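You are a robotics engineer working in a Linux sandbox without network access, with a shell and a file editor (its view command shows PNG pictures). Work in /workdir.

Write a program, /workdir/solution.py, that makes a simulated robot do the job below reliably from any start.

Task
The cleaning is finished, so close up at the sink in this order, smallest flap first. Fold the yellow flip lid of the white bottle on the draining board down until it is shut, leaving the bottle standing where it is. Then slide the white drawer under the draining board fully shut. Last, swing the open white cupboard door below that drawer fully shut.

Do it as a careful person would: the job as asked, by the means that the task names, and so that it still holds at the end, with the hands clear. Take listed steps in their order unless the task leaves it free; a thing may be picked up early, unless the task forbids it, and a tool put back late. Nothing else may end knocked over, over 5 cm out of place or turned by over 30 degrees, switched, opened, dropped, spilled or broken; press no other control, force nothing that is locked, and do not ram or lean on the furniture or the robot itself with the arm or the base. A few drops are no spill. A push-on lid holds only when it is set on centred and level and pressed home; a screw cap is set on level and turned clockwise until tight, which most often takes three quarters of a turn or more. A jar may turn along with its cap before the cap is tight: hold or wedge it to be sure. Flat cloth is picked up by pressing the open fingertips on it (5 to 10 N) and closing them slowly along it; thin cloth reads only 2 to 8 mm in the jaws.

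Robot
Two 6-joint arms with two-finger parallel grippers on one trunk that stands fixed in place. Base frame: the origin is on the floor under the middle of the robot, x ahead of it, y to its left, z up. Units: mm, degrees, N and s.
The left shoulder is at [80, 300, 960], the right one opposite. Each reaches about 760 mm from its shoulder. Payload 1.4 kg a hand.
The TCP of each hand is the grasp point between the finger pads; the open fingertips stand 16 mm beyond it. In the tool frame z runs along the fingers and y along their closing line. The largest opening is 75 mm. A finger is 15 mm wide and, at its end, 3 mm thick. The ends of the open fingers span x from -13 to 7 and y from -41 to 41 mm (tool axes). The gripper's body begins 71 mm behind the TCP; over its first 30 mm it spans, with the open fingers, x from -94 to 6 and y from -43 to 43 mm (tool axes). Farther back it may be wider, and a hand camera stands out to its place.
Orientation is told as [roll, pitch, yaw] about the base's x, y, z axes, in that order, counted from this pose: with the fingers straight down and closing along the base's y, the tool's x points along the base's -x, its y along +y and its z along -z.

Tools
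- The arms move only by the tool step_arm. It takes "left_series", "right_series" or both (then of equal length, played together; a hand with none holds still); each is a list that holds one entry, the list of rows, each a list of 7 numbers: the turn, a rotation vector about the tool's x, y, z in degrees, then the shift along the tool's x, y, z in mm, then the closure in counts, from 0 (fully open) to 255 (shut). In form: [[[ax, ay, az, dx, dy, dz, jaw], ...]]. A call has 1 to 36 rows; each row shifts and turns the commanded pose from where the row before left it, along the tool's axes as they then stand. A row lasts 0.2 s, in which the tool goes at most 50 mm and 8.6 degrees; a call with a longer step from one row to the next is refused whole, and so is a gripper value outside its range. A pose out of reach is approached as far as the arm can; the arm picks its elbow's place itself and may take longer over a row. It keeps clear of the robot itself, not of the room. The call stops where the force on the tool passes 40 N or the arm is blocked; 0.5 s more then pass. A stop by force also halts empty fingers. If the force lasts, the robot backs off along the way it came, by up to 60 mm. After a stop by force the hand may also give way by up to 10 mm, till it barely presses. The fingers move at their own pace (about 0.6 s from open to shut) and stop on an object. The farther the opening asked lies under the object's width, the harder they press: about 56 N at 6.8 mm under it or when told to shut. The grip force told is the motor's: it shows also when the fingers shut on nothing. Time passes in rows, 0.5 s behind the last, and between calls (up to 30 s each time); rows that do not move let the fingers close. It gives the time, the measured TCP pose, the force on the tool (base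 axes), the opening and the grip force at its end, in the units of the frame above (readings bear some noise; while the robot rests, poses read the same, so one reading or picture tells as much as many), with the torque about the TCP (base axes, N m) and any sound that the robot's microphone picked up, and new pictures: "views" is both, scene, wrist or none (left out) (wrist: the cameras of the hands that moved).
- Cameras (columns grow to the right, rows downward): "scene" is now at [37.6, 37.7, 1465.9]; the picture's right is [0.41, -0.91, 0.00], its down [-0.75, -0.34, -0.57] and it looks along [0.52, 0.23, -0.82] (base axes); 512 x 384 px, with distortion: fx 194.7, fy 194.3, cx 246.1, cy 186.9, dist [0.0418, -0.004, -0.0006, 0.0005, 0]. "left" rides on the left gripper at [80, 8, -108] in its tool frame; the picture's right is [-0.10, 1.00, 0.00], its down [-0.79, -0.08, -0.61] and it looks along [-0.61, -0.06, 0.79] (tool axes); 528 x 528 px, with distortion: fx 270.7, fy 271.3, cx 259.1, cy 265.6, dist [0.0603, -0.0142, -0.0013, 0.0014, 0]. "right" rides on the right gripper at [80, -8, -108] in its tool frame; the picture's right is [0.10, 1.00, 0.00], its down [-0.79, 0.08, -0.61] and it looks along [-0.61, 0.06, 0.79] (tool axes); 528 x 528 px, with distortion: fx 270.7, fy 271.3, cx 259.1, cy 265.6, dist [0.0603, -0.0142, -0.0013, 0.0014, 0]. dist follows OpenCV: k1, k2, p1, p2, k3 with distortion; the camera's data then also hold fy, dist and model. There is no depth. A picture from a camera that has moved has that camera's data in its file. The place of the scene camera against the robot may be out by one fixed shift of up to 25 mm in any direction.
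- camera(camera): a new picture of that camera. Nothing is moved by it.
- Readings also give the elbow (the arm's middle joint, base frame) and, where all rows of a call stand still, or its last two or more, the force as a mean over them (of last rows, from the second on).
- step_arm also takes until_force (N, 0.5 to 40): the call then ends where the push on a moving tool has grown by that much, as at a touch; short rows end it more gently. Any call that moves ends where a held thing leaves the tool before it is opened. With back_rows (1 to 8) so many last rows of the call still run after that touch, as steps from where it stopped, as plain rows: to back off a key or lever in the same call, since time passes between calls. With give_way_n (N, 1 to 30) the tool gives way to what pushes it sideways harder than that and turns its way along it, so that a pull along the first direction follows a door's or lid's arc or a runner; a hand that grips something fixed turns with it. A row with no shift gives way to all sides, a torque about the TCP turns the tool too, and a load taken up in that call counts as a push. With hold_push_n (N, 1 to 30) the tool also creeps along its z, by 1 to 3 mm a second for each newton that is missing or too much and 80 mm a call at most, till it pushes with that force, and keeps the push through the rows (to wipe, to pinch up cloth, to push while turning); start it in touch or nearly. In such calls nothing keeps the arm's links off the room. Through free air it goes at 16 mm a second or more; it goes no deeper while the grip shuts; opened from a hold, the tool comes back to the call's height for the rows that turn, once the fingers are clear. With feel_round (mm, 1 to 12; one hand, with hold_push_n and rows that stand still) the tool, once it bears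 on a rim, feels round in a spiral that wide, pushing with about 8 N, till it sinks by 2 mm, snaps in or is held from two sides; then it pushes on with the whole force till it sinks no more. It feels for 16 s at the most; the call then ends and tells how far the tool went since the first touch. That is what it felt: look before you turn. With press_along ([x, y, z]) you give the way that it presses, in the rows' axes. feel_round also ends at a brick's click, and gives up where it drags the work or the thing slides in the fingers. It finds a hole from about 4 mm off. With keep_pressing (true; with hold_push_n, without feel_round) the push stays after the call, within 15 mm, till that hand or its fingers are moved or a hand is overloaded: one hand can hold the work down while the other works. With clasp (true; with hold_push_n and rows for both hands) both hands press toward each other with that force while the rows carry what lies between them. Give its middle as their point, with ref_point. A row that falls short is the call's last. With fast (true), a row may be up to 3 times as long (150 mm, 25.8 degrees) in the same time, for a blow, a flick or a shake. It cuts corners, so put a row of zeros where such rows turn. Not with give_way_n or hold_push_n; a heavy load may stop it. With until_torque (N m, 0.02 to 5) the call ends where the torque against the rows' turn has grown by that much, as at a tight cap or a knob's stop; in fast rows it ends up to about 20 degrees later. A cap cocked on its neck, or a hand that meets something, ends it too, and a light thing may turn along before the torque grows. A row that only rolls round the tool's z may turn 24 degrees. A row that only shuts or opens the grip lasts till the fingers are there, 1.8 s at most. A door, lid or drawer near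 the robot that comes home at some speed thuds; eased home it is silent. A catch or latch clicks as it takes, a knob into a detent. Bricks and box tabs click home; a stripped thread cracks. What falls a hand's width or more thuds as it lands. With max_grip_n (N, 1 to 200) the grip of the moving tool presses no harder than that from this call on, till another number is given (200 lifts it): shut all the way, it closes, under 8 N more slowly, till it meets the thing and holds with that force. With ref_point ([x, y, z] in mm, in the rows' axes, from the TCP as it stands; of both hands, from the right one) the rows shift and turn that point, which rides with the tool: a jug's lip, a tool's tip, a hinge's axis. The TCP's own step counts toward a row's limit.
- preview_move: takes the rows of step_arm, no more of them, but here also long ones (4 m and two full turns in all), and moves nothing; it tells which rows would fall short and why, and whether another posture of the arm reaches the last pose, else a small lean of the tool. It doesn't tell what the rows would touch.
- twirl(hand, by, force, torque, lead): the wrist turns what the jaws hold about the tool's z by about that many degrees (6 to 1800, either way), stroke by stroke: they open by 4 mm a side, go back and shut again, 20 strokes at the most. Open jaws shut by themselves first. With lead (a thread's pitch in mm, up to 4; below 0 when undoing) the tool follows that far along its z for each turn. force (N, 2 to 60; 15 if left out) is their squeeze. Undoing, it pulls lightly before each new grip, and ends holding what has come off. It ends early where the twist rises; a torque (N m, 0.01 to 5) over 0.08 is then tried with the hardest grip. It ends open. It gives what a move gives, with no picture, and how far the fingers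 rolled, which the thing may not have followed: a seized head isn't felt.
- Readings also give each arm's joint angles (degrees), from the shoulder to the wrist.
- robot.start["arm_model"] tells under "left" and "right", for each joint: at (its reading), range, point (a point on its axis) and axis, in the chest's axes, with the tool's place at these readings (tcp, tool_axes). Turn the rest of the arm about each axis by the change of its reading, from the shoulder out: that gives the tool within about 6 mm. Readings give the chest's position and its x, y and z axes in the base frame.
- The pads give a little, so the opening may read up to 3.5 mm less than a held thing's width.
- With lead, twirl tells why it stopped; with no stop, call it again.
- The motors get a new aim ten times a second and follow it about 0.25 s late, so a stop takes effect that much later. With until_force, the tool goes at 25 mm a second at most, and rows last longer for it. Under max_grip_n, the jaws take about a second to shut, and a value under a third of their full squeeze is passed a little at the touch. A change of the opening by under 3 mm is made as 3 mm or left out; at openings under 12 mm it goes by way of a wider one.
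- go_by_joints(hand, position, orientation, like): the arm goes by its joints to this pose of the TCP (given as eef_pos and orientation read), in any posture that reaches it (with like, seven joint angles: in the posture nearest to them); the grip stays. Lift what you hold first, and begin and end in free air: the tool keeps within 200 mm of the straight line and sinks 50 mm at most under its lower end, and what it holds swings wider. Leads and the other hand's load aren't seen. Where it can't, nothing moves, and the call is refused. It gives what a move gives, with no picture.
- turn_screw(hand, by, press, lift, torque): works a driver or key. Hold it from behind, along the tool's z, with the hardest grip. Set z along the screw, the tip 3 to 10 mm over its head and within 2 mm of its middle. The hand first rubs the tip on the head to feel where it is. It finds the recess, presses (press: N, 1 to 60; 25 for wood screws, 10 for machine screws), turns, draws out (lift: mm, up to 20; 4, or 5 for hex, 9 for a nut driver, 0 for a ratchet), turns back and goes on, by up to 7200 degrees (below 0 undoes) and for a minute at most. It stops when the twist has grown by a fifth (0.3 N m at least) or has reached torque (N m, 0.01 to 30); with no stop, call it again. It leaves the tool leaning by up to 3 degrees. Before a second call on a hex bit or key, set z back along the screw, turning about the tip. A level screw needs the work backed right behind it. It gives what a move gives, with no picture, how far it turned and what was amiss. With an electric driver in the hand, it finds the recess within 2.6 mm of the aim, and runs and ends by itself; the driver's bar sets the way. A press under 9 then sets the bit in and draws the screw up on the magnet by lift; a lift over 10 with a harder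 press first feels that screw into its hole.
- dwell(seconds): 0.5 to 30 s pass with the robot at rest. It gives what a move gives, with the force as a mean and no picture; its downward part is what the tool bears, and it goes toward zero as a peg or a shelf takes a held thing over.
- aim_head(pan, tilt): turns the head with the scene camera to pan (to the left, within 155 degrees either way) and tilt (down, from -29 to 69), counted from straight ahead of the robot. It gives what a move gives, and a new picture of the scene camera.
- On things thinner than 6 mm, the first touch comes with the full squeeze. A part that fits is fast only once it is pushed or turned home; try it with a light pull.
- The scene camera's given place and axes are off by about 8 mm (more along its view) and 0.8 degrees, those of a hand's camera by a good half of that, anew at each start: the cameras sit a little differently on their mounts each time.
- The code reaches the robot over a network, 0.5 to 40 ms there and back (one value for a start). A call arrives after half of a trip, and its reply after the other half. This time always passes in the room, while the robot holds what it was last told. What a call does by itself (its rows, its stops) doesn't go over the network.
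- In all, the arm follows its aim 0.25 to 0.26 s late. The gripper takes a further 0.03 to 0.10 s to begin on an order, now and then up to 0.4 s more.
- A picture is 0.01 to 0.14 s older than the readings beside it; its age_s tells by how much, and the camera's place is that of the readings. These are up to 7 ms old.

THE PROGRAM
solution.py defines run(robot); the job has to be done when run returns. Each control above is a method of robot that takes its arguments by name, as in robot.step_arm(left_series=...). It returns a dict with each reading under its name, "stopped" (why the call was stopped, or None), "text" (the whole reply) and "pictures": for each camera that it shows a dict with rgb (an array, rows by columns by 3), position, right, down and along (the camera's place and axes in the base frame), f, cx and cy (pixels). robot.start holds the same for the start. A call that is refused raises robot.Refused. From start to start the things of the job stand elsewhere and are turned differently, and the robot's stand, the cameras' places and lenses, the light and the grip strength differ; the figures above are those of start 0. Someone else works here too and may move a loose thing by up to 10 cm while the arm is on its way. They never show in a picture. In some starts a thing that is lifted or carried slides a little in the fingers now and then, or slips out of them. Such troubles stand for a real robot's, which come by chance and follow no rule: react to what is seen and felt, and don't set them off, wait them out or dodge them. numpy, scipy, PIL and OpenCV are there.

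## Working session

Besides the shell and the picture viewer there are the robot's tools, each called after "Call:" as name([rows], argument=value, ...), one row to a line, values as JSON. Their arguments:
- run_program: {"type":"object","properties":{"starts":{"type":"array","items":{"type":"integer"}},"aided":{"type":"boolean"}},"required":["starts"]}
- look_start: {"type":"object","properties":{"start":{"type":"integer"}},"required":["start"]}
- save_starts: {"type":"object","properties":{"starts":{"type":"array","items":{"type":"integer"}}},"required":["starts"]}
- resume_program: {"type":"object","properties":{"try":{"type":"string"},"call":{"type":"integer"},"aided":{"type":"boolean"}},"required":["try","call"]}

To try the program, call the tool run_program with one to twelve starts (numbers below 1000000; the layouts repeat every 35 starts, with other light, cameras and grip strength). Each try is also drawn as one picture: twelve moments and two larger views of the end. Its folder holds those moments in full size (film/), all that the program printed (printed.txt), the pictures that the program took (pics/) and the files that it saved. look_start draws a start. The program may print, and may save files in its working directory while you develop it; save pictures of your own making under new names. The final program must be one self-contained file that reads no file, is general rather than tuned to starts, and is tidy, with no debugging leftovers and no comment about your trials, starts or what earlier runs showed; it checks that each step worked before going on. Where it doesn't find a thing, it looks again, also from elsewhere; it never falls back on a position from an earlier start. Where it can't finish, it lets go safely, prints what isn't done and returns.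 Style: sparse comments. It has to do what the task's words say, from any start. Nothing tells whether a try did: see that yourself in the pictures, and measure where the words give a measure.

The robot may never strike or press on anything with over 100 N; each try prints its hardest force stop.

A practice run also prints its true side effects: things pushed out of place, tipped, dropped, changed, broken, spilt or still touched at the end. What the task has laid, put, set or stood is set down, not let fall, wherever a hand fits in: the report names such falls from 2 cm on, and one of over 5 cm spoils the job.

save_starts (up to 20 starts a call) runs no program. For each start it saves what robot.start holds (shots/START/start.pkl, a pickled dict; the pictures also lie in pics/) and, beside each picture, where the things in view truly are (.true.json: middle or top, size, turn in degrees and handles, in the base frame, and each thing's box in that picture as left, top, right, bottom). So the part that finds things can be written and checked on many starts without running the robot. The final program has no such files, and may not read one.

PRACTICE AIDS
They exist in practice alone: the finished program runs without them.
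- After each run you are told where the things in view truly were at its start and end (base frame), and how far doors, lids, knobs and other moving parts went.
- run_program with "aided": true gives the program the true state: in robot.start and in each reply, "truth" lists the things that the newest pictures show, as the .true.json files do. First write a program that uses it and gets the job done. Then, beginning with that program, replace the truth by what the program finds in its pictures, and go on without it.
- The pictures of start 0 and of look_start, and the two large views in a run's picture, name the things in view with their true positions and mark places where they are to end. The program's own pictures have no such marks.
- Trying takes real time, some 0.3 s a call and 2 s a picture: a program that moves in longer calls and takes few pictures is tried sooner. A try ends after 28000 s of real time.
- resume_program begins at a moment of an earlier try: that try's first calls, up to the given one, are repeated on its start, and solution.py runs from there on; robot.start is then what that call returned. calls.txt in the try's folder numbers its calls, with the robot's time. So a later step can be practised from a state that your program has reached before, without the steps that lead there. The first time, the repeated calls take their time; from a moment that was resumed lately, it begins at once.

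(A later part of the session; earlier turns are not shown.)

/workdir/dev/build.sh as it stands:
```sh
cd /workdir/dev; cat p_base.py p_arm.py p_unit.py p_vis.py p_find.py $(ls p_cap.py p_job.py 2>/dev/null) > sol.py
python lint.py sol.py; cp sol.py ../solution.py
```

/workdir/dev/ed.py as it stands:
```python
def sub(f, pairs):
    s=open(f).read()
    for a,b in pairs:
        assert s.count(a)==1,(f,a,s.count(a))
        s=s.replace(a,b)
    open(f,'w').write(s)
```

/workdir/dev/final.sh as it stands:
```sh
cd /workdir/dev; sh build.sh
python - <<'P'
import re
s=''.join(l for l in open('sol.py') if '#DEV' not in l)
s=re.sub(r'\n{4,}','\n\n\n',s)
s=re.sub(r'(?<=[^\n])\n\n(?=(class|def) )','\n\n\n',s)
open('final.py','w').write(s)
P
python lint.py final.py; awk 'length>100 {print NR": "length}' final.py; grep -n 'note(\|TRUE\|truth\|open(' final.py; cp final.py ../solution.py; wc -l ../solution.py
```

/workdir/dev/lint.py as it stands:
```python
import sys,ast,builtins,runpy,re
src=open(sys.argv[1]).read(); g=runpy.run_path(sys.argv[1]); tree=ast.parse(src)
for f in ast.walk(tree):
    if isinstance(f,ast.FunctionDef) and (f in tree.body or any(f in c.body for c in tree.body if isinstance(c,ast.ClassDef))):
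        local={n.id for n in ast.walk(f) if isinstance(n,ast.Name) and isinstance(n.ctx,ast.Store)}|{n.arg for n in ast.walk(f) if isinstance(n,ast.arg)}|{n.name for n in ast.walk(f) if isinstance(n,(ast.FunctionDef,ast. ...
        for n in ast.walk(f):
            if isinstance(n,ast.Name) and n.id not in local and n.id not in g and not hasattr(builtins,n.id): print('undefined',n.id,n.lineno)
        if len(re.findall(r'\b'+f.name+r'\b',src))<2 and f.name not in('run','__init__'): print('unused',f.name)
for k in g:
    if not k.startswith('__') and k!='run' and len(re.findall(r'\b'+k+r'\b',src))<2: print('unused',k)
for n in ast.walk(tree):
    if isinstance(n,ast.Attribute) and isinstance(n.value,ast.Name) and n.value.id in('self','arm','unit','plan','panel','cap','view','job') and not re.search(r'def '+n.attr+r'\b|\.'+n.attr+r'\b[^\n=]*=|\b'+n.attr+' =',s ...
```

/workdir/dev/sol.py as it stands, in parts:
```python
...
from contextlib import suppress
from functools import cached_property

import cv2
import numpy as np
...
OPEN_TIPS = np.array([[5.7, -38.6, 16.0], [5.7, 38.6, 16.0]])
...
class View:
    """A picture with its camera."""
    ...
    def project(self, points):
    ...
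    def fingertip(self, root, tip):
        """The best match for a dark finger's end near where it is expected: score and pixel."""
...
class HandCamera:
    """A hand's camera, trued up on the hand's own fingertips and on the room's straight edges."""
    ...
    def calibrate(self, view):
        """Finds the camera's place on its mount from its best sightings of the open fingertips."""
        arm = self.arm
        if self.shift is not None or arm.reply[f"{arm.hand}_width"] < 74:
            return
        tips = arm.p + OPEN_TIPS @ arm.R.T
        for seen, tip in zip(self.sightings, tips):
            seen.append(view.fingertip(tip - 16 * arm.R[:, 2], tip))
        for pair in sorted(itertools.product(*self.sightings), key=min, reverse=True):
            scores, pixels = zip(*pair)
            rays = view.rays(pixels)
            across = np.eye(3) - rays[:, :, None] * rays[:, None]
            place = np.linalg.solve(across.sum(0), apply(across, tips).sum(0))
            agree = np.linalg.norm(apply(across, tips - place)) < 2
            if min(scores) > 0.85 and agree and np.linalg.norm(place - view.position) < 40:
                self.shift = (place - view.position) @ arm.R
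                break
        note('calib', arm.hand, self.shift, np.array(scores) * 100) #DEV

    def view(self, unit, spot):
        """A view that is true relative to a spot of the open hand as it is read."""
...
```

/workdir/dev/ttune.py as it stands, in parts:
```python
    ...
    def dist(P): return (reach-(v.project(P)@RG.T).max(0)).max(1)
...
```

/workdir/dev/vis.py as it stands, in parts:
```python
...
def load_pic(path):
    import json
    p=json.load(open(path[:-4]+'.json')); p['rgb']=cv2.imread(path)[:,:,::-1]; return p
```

Call:
run_program(starts=[3992,3994,3995,3996,3997,3998,3999,4001,4003,4004,4005,4006], aided=false)

```text
start 3992: the program ran to its end; ended at 124 s after 67 calls; force stops 0; side effects: none; picture: runs/038_start3992/film.png
truly, at the start (base frame, mm): cream cleaner flip lid middle [756.0, 223.0, 1085.0], turned to 100.0 degrees (shut 0.0, open 150.0); sink drawer middle [780.0, 163.0, 734.0], slid to 60.0 (shut 0.0, open 334.0); sink left door middle [618.0, 171.0, 390.0], turned to 20.0 degrees (shut 0.0, open 95.0); cream cleaner middle [756.0, 250.0, 962.0], turned -180.0 degrees
truly, at the end (base frame, mm): cream cleaner flip lid middle [756.0, 250.0, 1069.0], turned to -0.0 degrees (shut 0.0, open 150.0); sink drawer middle [840.0, 163.0, 734.0], slid to -0.0 (shut 0.0, open 334.0); sink left door middle [687.0, 162.0, 390.0], turned to 0.0 degrees (shut 0.0, open 95.0)
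truly, parts that move: cream cleaner flip lid turns from 0 (shut) to 150 (open) degrees: 100 at the start, -0 to 100 on the way, -0 at the end; sink drawer slides from 0 (shut) to 334 (open) mm: 60 at the start, -0 to 60 on the way, -0 at the end; sink left door turns from 0 (shut) to 95 (open) degrees: 20 at the start, 0 to 20 on the way, 0 at the end; bike cleaner trigger turns from 0 (shut) to 22 (open) degrees: -0 at the start, -0 to -0 on the way, -0 at the end; glass cleaner trigger turns from 0 (shut) to 22 (open) degrees: -0 at the start, -0 to -0 on the way, -0 at the end; chain oil button slides from 0 (shut) to 4 (open) mm: -0 at the start, -0 to -0 on the way, -0 at the end; sink middle door turns from 0 (shut) to 95 (open) degrees: 0 at the start, 0 to 0 on the way, 0 at the end
The lid, the drawer and the door are shut.

start 3994: the program ran to its end; ended at 132 s after 71 calls; force stops 0; side effects: none; picture: runs/038_start3994/film.png
truly, at the start (base frame, mm): cream cleaner flip lid middle [634.0, 455.0, 1085.0], turned to 100.0 degrees (shut 0.0, open 150.0); sink drawer middle [578.0, 313.0, 734.0], slid to 60.0 (shut 0.0, open 334.0); sink left door middle [457.0, 204.0, 390.0], turned to 20.0 degrees (shut 0.0, open 95.0); sink plug middle [433.0, 338.0, 719.0], turned -135.0 degrees; cream cleaner middle [615.0, 474.0, 962.0], turned -135.0 degrees; dish brush middle [695.0, 288.0, 724.0], turned -135.0 degrees; glass cleaner trigger middle [666.0, 605.0, 1016.0], turned to -0.0 degrees (shut 0.0, open 22.0); glass cleaner middle [691.0, 622.0, 961.0], turned -55.0 degrees; dresser right drawer middle [273.0, 710.0, 750.0], slid to 0.0 (shut 0.0, open 322.0)
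truly, at the end (base frame, mm): cream cleaner flip lid middle [615.0, 474.0, 1069.0], turned to -0.0 degrees (shut 0.0, open 150.0); sink drawer middle [620.0, 355.0, 734.0], slid to 0.0 (shut 0.0, open 334.0); sink left door middle [513.0, 247.0, 390.0], turned to 0.0 degrees (shut 0.0, open 95.0); descaler spray middle [193.0, 802.0, 1000.0], turned -55.0 degrees; dresser right drawer middle [273.0, 710.0, 750.0], slid to 0.0 (shut 0.0, open 322.0); cream cleaner middle [615.0, 474.0, 962.0], turned -135.0 degrees; steel pot lid middle [513.0, 760.0, 911.0], turned -135.0 degrees
truly, parts that move: cream cleaner flip lid turns from 0 (shut) to 150 (open) degrees: 100 at the start, -0 to 100 on the way, -0 at the end; sink drawer slides from 0 (shut) to 334 (open) mm: 60 at the start, -0 to 60 on the way, 0 at the end; sink left door turns from 0 (shut) to 95 (open) degrees: 20 at the start, 0 to 20 on the way, 0 at the end; glass cleaner trigger turns from 0 (shut) to 22 (open) degrees: -0 at the start, -0 to -0 on the way, -0 at the end; dresser right drawer slides from 0 (shut) to 322 (open) mm: 0 at the start, 0 to 0 on the way, 0 at the end; descaler spray trigger turns from 0 (shut) to 22 (open) degrees: -0 at the start, -0 to -0 on the way, -0 at the end; bike cleaner trigger turns from 0 (shut) to 22 (open) degrees: -0 at the start, -0 to -0 on the way, -0 at the end; chain oil button slides from 0 (shut) to 4 (open) mm: -0 at the start, -0 to -0 on the way, -0 at the end
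The lid, the drawer and the door are shut.

start 3995: the program ran to its end; ended at 239 s after 141 calls; force stops 0; side effects: none; picture: runs/038_start3995/film.png
truly, at the start (base frame, mm): cream cleaner flip lid middle [612.0, 503.0, 1085.0], turned to 100.0 degrees (shut 0.0, open 150.0); sink drawer middle [578.0, 384.0, 734.0], slid to 60.0 (shut 0.0, open 334.0); sink left door middle [457.0, 275.0, 390.0], turned to 20.0 degrees (shut 0.0, open 95.0); sink plug middle [433.0, 408.0, 719.0], turned -135.0 degrees; cream cleaner middle [593.0, 522.0, 962.0], turned -135.0 degrees; dish brush middle [695.0, 359.0, 724.0], turned -135.0 degrees; glass cleaner trigger middle [644.0, 653.0, 1016.0], turned to -0.0 degrees (shut 0.0, open 22.0)
truly, at the end (base frame, mm): cream cleaner flip lid middle [592.0, 522.0, 1069.0], turned to -0.0 degrees (shut 0.0, open 150.0); sink drawer middle [620.0, 426.0, 734.0], slid to -0.0 (shut 0.0, open 334.0); sink left door middle [513.0, 318.0, 390.0], turned to 0.0 degrees (shut 0.0, open 95.0); dresser right drawer middle [273.0, 781.0, 750.0], slid to 0.0 (shut 0.0, open 322.0); cream cleaner middle [592.0, 522.0, 962.0], turned -135.0 degrees
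truly, parts that move: cream cleaner flip lid turns from 0 (shut) to 150 (open) degrees: 100 at the start, -0 to 100 on the way, -0 at the end; sink drawer slides from 0 (shut) to 334 (open) mm: 60 at the start, -0 to 60 on the way, -0 at the end; sink left door turns from 0 (shut) to 95 (open) degrees: 20 at the start, 0 to 20 on the way, 0 at the end; glass cleaner trigger turns from 0 (shut) to 22 (open) degrees: -0 at the start, -0 to -0 on the way, -0 at the end; dresser right drawer slides from 0 (shut) to 322 (open) mm: 0 at the start, 0 to 0 on the way, 0 at the end; bike cleaner trigger turns from 0 (shut) to 22 (open) degrees: -0 at the start, -0 to -0 on the way, -0 at the end; chain oil button slides from 0 (shut) to 4 (open) mm: -0 at the start, -0 to -0 on the way, -0 at the end; sink middle door turns from 0 (shut) to 95 (open) degrees: 0 at the start, 0 to 0 on the way, 0 at the end
Setback: the bottle's place could not be made sure of
Setback: the bottle's place could not be made sure of
The lid, the drawer and the door are shut.

start 3996: the program ran to its end; ended at 119 s after 59 calls; force stops 0; side effects: none; picture: runs/038_start3996/film.png
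truly, at the start (base frame, mm): cream cleaner flip lid middle [701.0, -103.0, 1085.0], turned to 100.0 degrees (shut 0.0, open 150.0); sink drawer middle [666.0, -154.0, 734.0], slid to 60.0 (shut 0.0, open 334.0); sink left door middle [558.0, -33.0, 390.0], turned to 20.0 degrees (shut 0.0, open 95.0); dish brush middle [642.0, -270.0, 724.0], turned 135.0 degrees; cream cleaner middle [721.0, -84.0, 962.0], turned 135.0 degrees; bike cleaner middle [795.0, -263.0, 1001.0], turned -145.0 degrees; chain oil middle [781.0, -435.0, 970.0], turned -145.0 degrees; sink middle door middle [314.0, -375.0, 467.0], turned to 0.0 degrees (shut 0.0, open 95.0); bike cleaner trigger middle [777.0, -238.0, 1096.0], turned to -0.0 degrees (shut 0.0, open 22.0); sink plug middle [691.0, -9.0, 719.0], turned 135.0 degrees
truly, at the end (base frame, mm): cream cleaner flip lid middle [721.0, -84.0, 1069.0], turned to -0.0 degrees (shut 0.0, open 150.0); sink drawer middle [709.0, -196.0, 734.0], slid to 0.0 (shut 0.0, open 334.0); sink left door middle [600.0, -89.0, 390.0], turned to 0.0 degrees (shut 0.0, open 95.0); tap spout middle [394.0, -784.0, 1055.0], turned to 0.0 degrees (shut -65.0, open 15.0); hot tap middle [502.0, -762.0, 915.0], turned to -0.0 degrees (shut 0.0, open 120.0); cold tap middle [416.0, -848.0, 915.0], turned to 0.0 degrees (shut 0.0, open 120.0)
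truly, parts that move: cream cleaner flip lid turns from 0 (shut) to 150 (open) degrees: 100 at the start, -0 to 100 on the way, -0 at the end; sink drawer slides from 0 (shut) to 334 (open) mm: 60 at the start, -0 to 60 on the way, 0 at the end; sink left door turns from 0 (shut) to 95 (open) degrees: 20 at the start, 0 to 20 on the way, 0 at the end; sink middle door turns from 0 (shut) to 95 (open) degrees: 0 at the start, 0 to 0 on the way, 0 at the end; bike cleaner trigger turns from 0 (shut) to 22 (open) degrees: -0 at the start, -0 to -0 on the way, -0 at the end; tap spout turns from -65 (shut) to 15 (open) degrees: 0 at the start, 0 to 0 on the way, 0 at the end; cold tap turns from 0 (shut) to 120 (open) degrees: 0 at the start, 0 to 0 on the way, 0 at the end; hot tap turns from 0 (shut) to 120 (open) degrees: -0 at the start, -0 to -0 on the way, -0 at the end
The lid, the drawer and the door are shut.

start 3997: the program ran to its end; ended at 125 s after 63 calls; force stops 0; side effects: none; picture: runs/038_start3997/film.png
truly, at the start (base frame, mm): cream cleaner flip lid middle [520.0, 481.0, 1085.0], turned to 100.0 degrees (shut 0.0, open 150.0); sink drawer middle [507.0, 384.0, 734.0], slid to 60.0 (shut 0.0, open 334.0); sink left door middle [387.0, 275.0, 390.0], turned to 20.0 degrees (shut 0.0, open 95.0); sink plug middle [362.0, 408.0, 719.0], turned -135.0 degrees; cream cleaner middle [501.0, 501.0, 962.0], turned -135.0 degrees; dish brush middle [624.0, 359.0, 724.0], turned -135.0 degrees; glass cleaner trigger middle [552.0, 631.0, 1016.0], turned to -0.0 degrees (shut 0.0, open 22.0); glass cleaner middle [577.0, 649.0, 961.0], turned -55.0 degrees; bike cleaner middle [679.0, 575.0, 1001.0], turned -55.0 degrees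; bike cleaner trigger middle [654.0, 557.0, 1096.0], turned to -0.0 degrees (shut 0.0, open 22.0); chain oil middle [788.0, 499.0, 970.0], turned -55.0 degrees
truly, at the end (base frame, mm): cream cleaner flip lid middle [500.0, 501.0, 1069.0], turned to -0.0 degrees (shut 0.0, open 150.0); sink drawer middle [550.0, 426.0, 734.0], slid to 0.0 (shut 0.0, open 334.0); sink left door middle [442.0, 318.0, 390.0], turned to 0.0 degrees (shut 0.0, open 95.0); cream cleaner middle [501.0, 501.0, 962.0], turned -135.0 degrees; descaler spray trigger middle [97.0, 856.0, 1062.0], turned to -0.0 degrees (shut 0.0, open 22.0); dresser right drawer middle [203.0, 781.0, 750.0], slid to 0.0 (shut 0.0, open 322.0); descaler spray middle [122.0, 873.0, 1000.0], turned -55.0 degrees; glass cleaner trigger middle [552.0, 631.0, 1016.0], turned to -0.0 degrees (shut 0.0, open 22.0); glass cleaner middle [577.0, 649.0, 961.0], turned -55.0 degrees
truly, parts that move: cream cleaner flip lid turns from 0 (shut) to 150 (open) degrees: 100 at the start, -0 to 100 on the way, -0 at the end; sink drawer slides from 0 (shut) to 334 (open) mm: 60 at the start, -0 to 60 on the way, 0 at the end; sink left door turns from 0 (shut) to 95 (open) degrees: 20 at the start, 0 to 20 on the way, 0 at the end; glass cleaner trigger turns from 0 (shut) to 22 (open) degrees: -0 at the start, -0 to -0 on the way, -0 at the end; bike cleaner trigger turns from 0 (shut) to 22 (open) degrees: -0 at the start, -0 to -0 on the way, -0 at the end; descaler spray trigger turns from 0 (shut) to 22 (open) degrees: -0 at the start, -0 to -0 on the way, -0 at the end; dresser right drawer slides from 0 (shut) to 322 (open) mm: 0 at the start, 0 to 0 on the way, 0 at the end; chain oil button slides from 0 (shut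) to 4 (open) mm: -0 at the start, -0 to -0 on the way, -0 at the end
The lid, the drawer and the door are shut.

start 3998: the program ran to its end; ended at 121 s after 62 calls; force stops 0; side effects: none; picture: runs/038_start3998/film.png
truly, at the start (base frame, mm): cream cleaner flip lid middle [481.0, 513.0, 1085.0], turned to 100.0 degrees (shut 0.0, open 150.0); sink drawer middle [472.0, 419.0, 734.0], slid to 60.0 (shut 0.0, open 334.0); sink left door middle [351.0, 311.0, 390.0], turned to 20.0 degrees (shut 0.0, open 95.0); sink plug middle [327.0, 444.0, 719.0], turned -135.0 degrees; dish brush middle [589.0, 394.0, 724.0], turned -135.0 degrees; glass cleaner trigger middle [513.0, 663.0, 1016.0], turned to -0.0 degrees (shut 0.0, open 22.0); bike cleaner middle [640.0, 606.0, 1001.0], turned -55.0 degrees; glass cleaner middle [538.0, 681.0, 961.0], turned -55.0 degrees; bike cleaner trigger middle [615.0, 589.0, 1096.0], turned to -0.0 degrees (shut 0.0, open 22.0); chain oil middle [753.0, 534.0, 970.0], turned -55.0 degrees
truly, at the end (base frame, mm): cream cleaner flip lid middle [461.0, 533.0, 1069.0], turned to -0.0 degrees (shut 0.0, open 150.0); sink drawer middle [514.0, 461.0, 734.0], slid to 0.0 (shut 0.0, open 334.0); sink left door middle [407.0, 353.0, 390.0], turned to 0.0 degrees (shut 0.0, open 95.0); cream cleaner middle [462.0, 532.0, 962.0], turned -135.0 degrees; glass cleaner trigger middle [513.0, 663.0, 1016.0], turned to -0.0 degrees (shut 0.0, open 22.0); dresser right drawer middle [167.0, 816.0, 750.0], slid to 0.0 (shut 0.0, open 322.0); descaler spray trigger middle [62.0, 891.0, 1062.0], turned to -0.0 degrees (shut 0.0, open 22.0); glass cleaner middle [538.0, 681.0, 961.0], turned -55.0 degrees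; descaler spray middle [87.0, 908.0, 1000.0], turned -55.0 degrees
truly, parts that move: cream cleaner flip lid turns from 0 (shut) to 150 (open) degrees: 100 at the start, -0 to 100 on the way, -0 at the end; sink drawer slides from 0 (shut) to 334 (open) mm: 60 at the start, -0 to 60 on the way, 0 at the end; sink left door turns from 0 (shut) to 95 (open) degrees: 20 at the start, 0 to 20 on the way, 0 at the end; glass cleaner trigger turns from 0 (shut) to 22 (open) degrees: -0 at the start, -0 to -0 on the way, -0 at the end; bike cleaner trigger turns from 0 (shut) to 22 (open) degrees: -0 at the start, -0 to -0 on the way, -0 at the end; dresser right drawer slides from 0 (shut) to 322 (open) mm: 0 at the start, 0 to 0 on the way, 0 at the end; descaler spray trigger turns from 0 (shut) to 22 (open) degrees: -0 at the start, -0 to -0 on the way, -0 at the end; chain oil button slides from 0 (shut) to 4 (open) mm: -0 at the start, -0 to -0 on the way, -0 at the end
The lid, the drawer and the door are shut.

start 3999: the program ran to its end; ended at 120 s after 61 calls; force stops 0; side effects: none; picture: runs/038_start3999/film.png
truly, at the start (base frame, mm): cream cleaner flip lid middle [729.0, 173.0, 1085.0], turned to 100.0 degrees (shut 0.0, open 150.0); sink drawer middle [630.0, 113.0, 734.0], slid to 60.0 (shut 0.0, open 334.0); sink left door middle [468.0, 121.0, 390.0], turned to 20.0 degrees (shut 0.0, open 95.0); cream cleaner middle [729.0, 200.0, 962.0], turned -180.0 degrees; dish brush middle [695.0, 12.0, 724.0], turned -180.0 degrees; sink middle door middle [537.0, -293.0, 467.0], turned to 0.0 degrees (shut 0.0, open 95.0); dresser right drawer middle [695.0, 609.0, 750.0], slid to 0.0 (shut 0.0, open 322.0)
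truly, at the end (base frame, mm): cream cleaner flip lid middle [729.0, 200.0, 1069.0], turned to -0.0 degrees (shut 0.0, open 150.0); sink drawer middle [690.0, 113.0, 734.0], slid to -0.0 (shut 0.0, open 334.0); sink left door middle [537.0, 112.0, 390.0], turned to -0.0 degrees (shut 0.0, open 95.0)
truly, parts that move: cream cleaner flip lid turns from 0 (shut) to 150 (open) degrees: 100 at the start, -0 to 100 on the way, -0 at the end; sink drawer slides from 0 (shut) to 334 (open) mm: 60 at the start, -0 to 60 on the way, -0 at the end; sink left door turns from 0 (shut) to 95 (open) degrees: 20 at the start, 0 to 20 on the way, -0 at the end; sink middle door turns from 0 (shut) to 95 (open) degrees: 0 at the start, 0 to 0 on the way, 0 at the end; dresser right drawer slides from 0 (shut) to 322 (open) mm: 0 at the start, 0 to 0 on the way, 0 at the end; bike cleaner trigger turns from 0 (shut) to 22 (open) degrees: -0 at the start, -0 to -0 on the way, -0 at the end; glass cleaner trigger turns from 0 (shut) to 22 (open) degrees: -0 at the start, -0 to -0 on the way, -0 at the end; chain oil button slides from 0 (shut) to 4 (open) mm: -0 at the start, -0 to -0 on the way, -0 at the end
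The lid, the drawer and the door are shut.

start 4001: the program ran to its end; ended at 117 s after 60 calls; force stops 0; side effects: none; picture: runs/038_start4001/film.png
truly, at the start (base frame, mm): cream cleaner flip lid middle [462.0, 486.0, 1085.0], turned to 100.0 degrees (shut 0.0, open 150.0); sink drawer middle [507.0, 384.0, 734.0], slid to 60.0 (shut 0.0, open 334.0); sink left door middle [387.0, 275.0, 390.0], turned to 20.0 degrees (shut 0.0, open 95.0); sink plug middle [362.0, 408.0, 719.0], turned -135.0 degrees; cream cleaner middle [443.0, 505.0, 962.0], turned -135.0 degrees; dish brush middle [624.0, 359.0, 724.0], turned -135.0 degrees; bike cleaner middle [621.0, 579.0, 1001.0], turned -55.0 degrees; glass cleaner middle [519.0, 653.0, 961.0], turned -55.0 degrees; bike cleaner trigger middle [596.0, 561.0, 1096.0], turned to -0.0 degrees (shut 0.0, open 22.0); chain oil middle [788.0, 499.0, 970.0], turned -55.0 degrees
truly, at the end (base frame, mm): cream cleaner flip lid middle [442.0, 505.0, 1069.0], turned to -0.0 degrees (shut 0.0, open 150.0); sink drawer middle [550.0, 426.0, 734.0], slid to 0.0 (shut 0.0, open 334.0); sink left door middle [442.0, 318.0, 390.0], turned to 0.0 degrees (shut 0.0, open 95.0); cream cleaner middle [443.0, 505.0, 962.0], turned -135.0 degrees; glass cleaner trigger middle [494.0, 636.0, 1016.0], turned to -0.0 degrees (shut 0.0, open 22.0); dresser right drawer middle [203.0, 781.0, 750.0], slid to 0.0 (shut 0.0, open 322.0); glass cleaner middle [519.0, 653.0, 961.0], turned -55.0 degrees; bike cleaner trigger middle [596.0, 561.0, 1096.0], turned to -0.0 degrees (shut 0.0, open 22.0); steel pot lid middle [442.0, 831.0, 911.0], turned -135.0 degrees
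truly, parts that move: cream cleaner flip lid turns from 0 (shut) to 150 (open) degrees: 100 at the start, -0 to 100 on the way, -0 at the end; sink drawer slides from 0 (shut) to 334 (open) mm: 60 at the start, 0 to 60 on the way, 0 at the end; sink left door turns from 0 (shut) to 95 (open) degrees: 20 at the start, 0 to 20 on the way, 0 at the end; bike cleaner trigger turns from 0 (shut) to 22 (open) degrees: -0 at the start, -0 to -0 on the way, -0 at the end; dresser right drawer slides from 0 (shut) to 322 (open) mm: 0 at the start, 0 to 0 on the way, 0 at the end; glass cleaner trigger turns from 0 (shut) to 22 (open) degrees: -0 at the start, -0 to -0 on the way, -0 at the end; chain oil button slides from 0 (shut) to 4 (open) mm: -0 at the start, -0 to -0 on the way, -0 at the end; sink middle door turns from 0 (shut) to 95 (open) degrees: 0 at the start, 0 to 0 on the way, 0 at the end
The lid, the drawer and the door are shut.

start 4003: the program ran to its end; ended at 132 s after 69 calls; force stops 0; side effects: none; picture: runs/038_start4003/film.png
truly, at the start (base frame, mm): cream cleaner flip lid middle [702.0, 73.0, 1085.0], turned to 100.0 degrees (shut 0.0, open 150.0); sink drawer middle [630.0, 13.0, 734.0], slid to 60.0 (shut 0.0, open 334.0); sink left door middle [468.0, 21.0, 390.0], turned to 20.0 degrees (shut 0.0, open 95.0); cream cleaner middle [702.0, 100.0, 962.0], turned -180.0 degrees; dish brush middle [695.0, -88.0, 724.0], turned -180.0 degrees; dresser right drawer middle [695.0, 509.0, 750.0], slid to 0.0 (shut 0.0, open 322.0)
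truly, at the end (base frame, mm): cream cleaner flip lid middle [702.0, 100.0, 1069.0], turned to -0.0 degrees (shut 0.0, open 150.0); sink drawer middle [690.0, 13.0, 734.0], slid to -0.0 (shut 0.0, open 334.0); sink left door middle [537.0, 12.0, 390.0], turned to -0.0 degrees (shut 0.0, open 95.0)
truly, parts that move: cream cleaner flip lid turns from 0 (shut) to 150 (open) degrees: 100 at the start, -0 to 100 on the way, -0 at the end; sink drawer slides from 0 (shut) to 334 (open) mm: 60 at the start, -0 to 60 on the way, -0 at the end; sink left door turns from 0 (shut) to 95 (open) degrees: 20 at the start, 0 to 20 on the way, -0 at the end; dresser right drawer slides from 0 (shut) to 322 (open) mm: 0 at the start, 0 to 0 on the way, 0 at the end; bike cleaner trigger turns from 0 (shut) to 22 (open) degrees: -0 at the start, -0 to -0 on the way, -0 at the end; glass cleaner trigger turns from 0 (shut) to 22 (open) degrees: -0 at the start, -0 to -0 on the way, -0 at the end; chain oil button slides from 0 (shut) to 4 (open) mm: -0 at the start, -0 to -0 on the way, -0 at the end; sink middle door turns from 0 (shut) to 95 (open) degrees: 0 at the start, 0 to 0 on the way, 0 at the end
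The lid, the drawer and the door are shut.

start 4004: the program ran to its end; ended at 123 s after 65 calls; force stops 0; side effects: none; picture: runs/038_start4004/film.png
truly, at the start (base frame, mm): cream cleaner flip lid middle [468.0, 479.0, 1085.0], turned to 100.0 degrees (shut 0.0, open 150.0); sink drawer middle [507.0, 384.0, 734.0], slid to 60.0 (shut 0.0, open 334.0); sink left door middle [387.0, 275.0, 390.0], turned to 20.0 degrees (shut 0.0, open 95.0); sink plug middle [362.0, 408.0, 719.0], turned -135.0 degrees; cream cleaner middle [449.0, 499.0, 962.0], turned -135.0 degrees; dish brush middle [624.0, 359.0, 724.0], turned -135.0 degrees; glass cleaner trigger middle [500.0, 629.0, 1016.0], turned to -0.0 degrees (shut 0.0, open 22.0); bike cleaner middle [628.0, 573.0, 1001.0], turned -55.0 degrees; glass cleaner middle [525.0, 647.0, 961.0], turned -55.0 degrees; bike cleaner trigger middle [603.0, 555.0, 1096.0], turned to -0.0 degrees (shut 0.0, open 22.0); chain oil middle [788.0, 499.0, 970.0], turned -55.0 degrees
truly, at the end (base frame, mm): cream cleaner flip lid middle [449.0, 499.0, 1069.0], turned to -0.0 degrees (shut 0.0, open 150.0); sink drawer middle [550.0, 426.0, 734.0], slid to 0.0 (shut 0.0, open 334.0); sink left door middle [442.0, 318.0, 390.0], turned to 0.0 degrees (shut 0.0, open 95.0); cream cleaner middle [449.0, 499.0, 962.0], turned -135.0 degrees; glass cleaner trigger middle [500.0, 629.0, 1016.0], turned to -0.0 degrees (shut 0.0, open 22.0); dresser right drawer middle [203.0, 781.0, 750.0], slid to 0.0 (shut 0.0, open 322.0); descaler spray middle [122.0, 873.0, 1000.0], turned -55.0 degrees; glass cleaner middle [525.0, 647.0, 961.0], turned -55.0 degrees; steel pot lid middle [442.0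, 831.0, 911.0], turned -135.0 degrees
truly, parts that move: cream cleaner flip lid turns from 0 (shut) to 150 (open) degrees: 100 at the start, -0 to 100 on the way, -0 at the end; sink drawer slides from 0 (shut) to 334 (open) mm: 60 at the start, -0 to 60 on the way, 0 at the end; sink left door turns from 0 (shut) to 95 (open) degrees: 20 at the start, 0 to 20 on the way, 0 at the end; glass cleaner trigger turns from 0 (shut) to 22 (open) degrees: -0 at the start, -0 to -0 on the way, -0 at the end; bike cleaner trigger turns from 0 (shut) to 22 (open) degrees: -0 at the start, -0 to -0 on the way, -0 at the end; dresser right drawer slides from 0 (shut) to 322 (open) mm: 0 at the start, 0 to 0 on the way, 0 at the end; chain oil button slides from 0 (shut) to 4 (open) mm: -0 at the start, -0 to -0 on the way, -0 at the end; sink middle door turns from 0 (shut) to 95 (open) degrees: 0 at the start, 0 to 0 on the way, 0 at the end
The lid, the drawer and the door are shut.

start 4005: the program ran to its end; ended at 134 s after 75 calls; force stops 0; side effects: none; picture: runs/038_start4005/film.png
truly, at the start (base frame, mm): cream cleaner flip lid middle [675.0, 123.0, 1085.0], turned to 100.0 degrees (shut 0.0, open 150.0); sink drawer middle [680.0, 63.0, 734.0], slid to 60.0 (shut 0.0, open 334.0); sink left door middle [518.0, 71.0, 390.0], turned to 20.0 degrees (shut 0.0, open 95.0); cream cleaner middle [675.0, 150.0, 962.0], turned -180.0 degrees; nail brush middle [745.0, 163.0, 721.0], turned -90.0 degrees; glass cleaner trigger middle [804.0, 206.0, 1016.0], turned to -0.0 degrees (shut 0.0, open 22.0); dish brush middle [745.0, -38.0, 724.0], turned -180.0 degrees
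truly, at the end (base frame, mm): cream cleaner flip lid middle [675.0, 150.0, 1069.0], turned to -0.0 degrees (shut 0.0, open 150.0); sink drawer middle [740.0, 63.0, 734.0], slid to 0.0 (shut 0.0, open 334.0); sink left door middle [587.0, 62.0, 390.0], turned to 0.0 degrees (shut 0.0, open 95.0)
truly, parts that move: cream cleaner flip lid turns from 0 (shut) to 150 (open) degrees: 100 at the start, -0 to 100 on the way, -0 at the end; sink drawer slides from 0 (shut) to 334 (open) mm: 60 at the start, -0 to 60 on the way, 0 at the end; sink left door turns from 0 (shut) to 95 (open) degrees: 20 at the start, 0 to 20 on the way, 0 at the end; glass cleaner trigger turns from 0 (shut) to 22 (open) degrees: -0 at the start, -0 to -0 on the way, -0 at the end; bike cleaner trigger turns from 0 (shut) to 22 (open) degrees: -0 at the start, -0 to -0 on the way, -0 at the end; chain oil button slides from 0 (shut) to 4 (open) mm: -0 at the start, -0 to -0 on the way, -0 at the end; sink middle door turns from 0 (shut) to 95 (open) degrees: 0 at the start, 0 to 0 on the way, 0 at the end
The lid, the drawer and the door are shut.

start 4006: the program ran to its end; ended at 128 s after 63 calls; force stops 0; side effects: none; picture: runs/038_start4006/film.png
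truly, at the start (base frame, mm): cream cleaner flip lid middle [583.0, 474.0, 1085.0], turned to 100.0 degrees (shut 0.0, open 150.0); sink drawer middle [578.0, 384.0, 734.0], slid to 60.0 (shut 0.0, open 334.0); sink left door middle [457.0, 275.0, 390.0], turned to 20.0 degrees (shut 0.0, open 95.0); sink plug middle [433.0, 408.0, 719.0], turned -135.0 degrees; cream cleaner middle [564.0, 493.0, 962.0], turned -135.0 degrees; dish brush middle [695.0, 359.0, 724.0], turned -135.0 degrees; glass cleaner trigger middle [615.0, 624.0, 1016.0], turned to -0.0 degrees (shut 0.0, open 22.0); glass cleaner middle [640.0, 641.0, 961.0], turned -55.0 degrees
truly, at the end (base frame, mm): cream cleaner flip lid middle [563.0, 493.0, 1069.0], turned to -0.0 degrees (shut 0.0, open 150.0); sink drawer middle [620.0, 426.0, 734.0], slid to 0.0 (shut 0.0, open 334.0); sink left door middle [513.0, 318.0, 390.0], turned to -0.0 degrees (shut 0.0, open 95.0); descaler spray trigger middle [168.0, 856.0, 1062.0], turned to -0.0 degrees (shut 0.0, open 22.0); descaler spray middle [193.0, 873.0, 1000.0], turned -55.0 degrees; dresser right drawer middle [273.0, 781.0, 750.0], slid to 0.0 (shut 0.0, open 322.0); cream cleaner middle [564.0, 493.0, 962.0], turned -135.0 degrees
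truly, parts that move: cream cleaner flip lid turns from 0 (shut) to 150 (open) degrees: 100 at the start, -0 to 100 on the way, -0 at the end; sink drawer slides from 0 (shut) to 334 (open) mm: 60 at the start, -0 to 60 on the way, 0 at the end; sink left door turns from 0 (shut) to 95 (open) degrees: 20 at the start, 0 to 20 on the way, -0 at the end; glass cleaner trigger turns from 0 (shut) to 22 (open) degrees: -0 at the start, -0 to -0 on the way, -0 at the end; descaler spray trigger turns from 0 (shut) to 22 (open) degrees: -0 at the start, -0 to -0 on the way, -0 at the end; dresser right drawer slides from 0 (shut) to 322 (open) mm: 0 at the start, 0 to 0 on the way, 0 at the end; bike cleaner trigger turns from 0 (shut) to 22 (open) degrees: -0 at the start, -0 to -0 on the way, -0 at the end; chain oil button slides from 0 (shut) to 4 (open) mm: -0 at the start, -0 to -0 on the way, -0 at the end
The lid, the drawer and the door are shut.
```

```bash
cd /workdir/dev; cp ../solution.py final_v2.py; cat > ttip6.py <<'P'
from sol import *; import glob,sys
from vis import load_pic
d='../runs/'+sys.argv[1]; hand=sys.argv[2]; sg=1 if hand=='left' else -1
A=Rotation.from_matrix(np.array([[-0.10*sg,1,0],[-.79,-.08*sg,-.61],[-.61,-.06*sg,.79]]).T).as_matrix()
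tiles=[]
fs=sorted(glob.glob(f'{d}/pics/*_{hand}.png'))
for i,f in enumerate(fs):
    v=View(load_pic(f)); R=v.R@A.T; p=v.position-R@[80,8*sg,-108]; tips=p+OPEN_TIPS@R.T
    s=[v.fingertip(t-16*R[:,2],t) for t in tips]; e=v.project(tips)
    if i<5 or i>16: print(f[-12:-4],*['%.2f (%.0f %.0f)'%(a,*(np.array(b)-k)) for (a,b),k in zip(s,e)])
    if i in (0,1,2,3,10,19): tiles.append(np.vstack([cv2.resize(v.rgb[int(k[1])-35:int(k[1])+35,int(k[0])-35:int(k[0])+35],None,fx=3,fy=3,interpolation=cv2.INTER_CUBIC) for k in e]))
cv2.imwrite('v_tips.png',np.hstack(tiles)[...,::-1])
P
python ttip6.py 038_start3995 left
```

```text
000_left 0.85 (12 -5) 0.73 (-19 38)
011_left 0.76 (34 -21) 0.87 (8 -5)
015_left 0.82 (12 -4) 0.96 (8 -5)
018_left 0.75 (11 -4) 0.96 (8 -5)
022_left 0.77 (12 -4) 0.86 (9 -4)
077_left 0.80 (1 -27) 0.96 (8 -5)
081_left 0.75 (42 -19) 0.94 (8 -5)
093_left 0.85 (12 -5) 0.85 (9 -5)
096_left 0.91 (12 -5) 0.97 (9 -5)
100_left 0.85 (11 -6) 0.88 (9 -5)
105_left 0.60 (1 9) 0.79 (9 -5)
108_left 0.60 (24 -5) 0.77 (13 0)
114_left 0.67 (28 14) 0.83 (10 -3)
118_left 0.67 (27 13) 0.83 (11 -3)
121_left 0.67 (27 13) 0.83 (11 -3)
125_left 0.67 (26 13) 0.83 (11 -3)
128_left 0.67 (26 13) 0.82 (11 -3)
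132_left 0.68 (26 15) 0.82 (11 -3)
137_left 0.91 (12 -5) 0.97 (9 -5)
```

View /workdir/dev/v_tips.png

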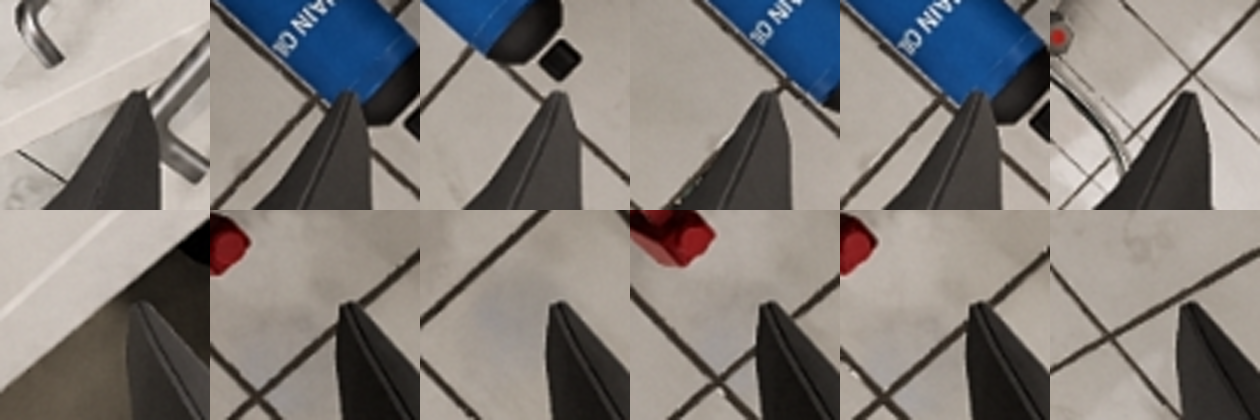

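```bash
cd /workdir/dev; python - <<'P'
from ed import sub
sub('p_job.py',[
('''        """Finds the camera's place on its mount from its best sightings of the open fingertips."""
''','''        """Finds the camera's place on its mount from its best sightings of the open fingertips.

        A sighting counts for more if it recurs at the same pixel against another background.
        """
'''),
("""            seen.append(view.fingertip(tip - 16 * arm.R[:, 2], tip))
""","""            score, pixel = view.fingertip(tip - 16 * arm.R[:, 2], tip)
            recurs = any(dist(pixel, old) < 2 and dist(arm.p, at) > 25 for _, old, at in seen)
            seen.append((score + 0.13 * recurs, pixel, arm.p.tolist()))
"""),
("scores, pixels = zip(*pair)","scores, pixels, _ = zip(*pair)"),
])
sub('p_base.py',[("from functools import cached_property\n","from functools import cached_property\nfrom math import dist\n")])
P
sh build.sh; cp final_v2.py ../solution.py; grep -n "\bdist\b" sol.py | cut -c1-120; cat > tcal.py <<'P'
from sol import *; import sol,glob,sys,pickle,types
from vis import load_pic
from multiprocessing import Pool
sol.note=lambda *a:None
def one(a):
    d,hand=a; cv2.setNumThreads(1)
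    fs=sorted(glob.glob(f'{d}/pics/*_{hand}.png'))
    if len(fs)<4: return None
    sg=1 if hand=='left' else -1
    A=Rotation.from_matrix(np.array([[-0.10*sg,1,0],[-.79,-.08*sg,-.61],[-.61,-.06*sg,.79]]).T).as_matrix()
    cam=HandCamera.__new__(HandCamera); cam.shift=None; cam.sightings=[],[]; first=None
    for i,f in enumerate(fs[:(30 if '038_start3995' in d else 4)]):
        if '038_start3995' in d and int(f[-12:-9])>97: break
        v=View(load_pic(f)); R=v.R@A.T; p=v.position-R@[80,8*sg,-108]
        cam.arm=types.SimpleNamespace(p=p,R=R,hand=hand,reply={hand+'_width':75}); cam.shift=None; cam.calibrate(v)
        if first is None and cam.shift is not None: first=i,cam.shift
    wrong=[(k,i,round(s,2)) for k in (0,1) for i,(s,px,_) in enumerate(cam.sightings[k]) if s>0.85 and dist(px,max(cam.sightings[k])[1])>3]
    return d[8:],hand,first,cam.shift,wrong
if __name__=='__main__':
    jobs=[(d,h) for d in sorted(glob.glob('../runs/0*_*')) if int(d[8:11])>=19 for h in ('left','right')]
    res=[r for r in Pool(2).map(one,jobs) if r]
    print(len(res),'never',[r[:2] for r in res if r[2] is None]); res=[r for r in res if r[2]]
    print('pictures needed',np.bincount([r[2][0] for r in res])); print('first vs best, mm',np.sort([np.linalg.norm(r[2][1]-r[3]) for r in res])[-6:])
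    print('false but accepted',[(r[0],r[4]) for r in res if r[4]]); print([r for r in res if '3995' in r[0]])
P
OMP_NUM_THREADS=1 timeout 570 python tcal.py
```

```text
9:from math import dist
426:        self.dist = np.array(picture.get("dist", np.zeros(5)), float)
431:        k1, k2, p1, p2, k3 = self.dist
440:        flat = cv2.undistortPoints(flat, np.eye(3), self.dist)[:, 0]
747:            recurs = any(dist(pixel, old) < 2 and dist(arm.p, at) > 25 for _, old, at in seen)
166 never []
pictures needed [75 85  5  1]
first vs best, mm [1.  1.1 1.1 1.2 1.2 1.2]
false but accepted []
[('038_start3995', 'left', (2, array([ 0.5, -5.4, -4.8])), array([ 0.5, -5.5, -5.3]), [])]
```

```bash
cd /workdir; sh dev/final.sh; cp solution.py dev/final_v3.py; diff dev/final_v2.py solution.py
```

```text
1052 ../solution.py
8a9
> from math import dist
723c724,727
<         """Finds the camera's place on its mount from its best sightings of the open fingertips."""
---
>         """Finds the camera's place on its mount from its best sightings of the open fingertips.
> 
>         A sighting counts for more if it recurs at the same pixel against another background.
>         """
729c733,735
<             seen.append(view.fingertip(tip - 16 * arm.R[:, 2], tip))
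---
>             score, pixel = view.fingertip(tip - 16 * arm.R[:, 2], tip)
>             recurs = any(dist(pixel, old) < 2 and dist(arm.p, at) > 25 for _, old, at in seen)
>             seen.append((score + 0.13 * recurs, pixel, arm.p.tolist()))
731c737
<             scores, pixels = zip(*pair)
---
>             scores, pixels, _ = zip(*pair)
```

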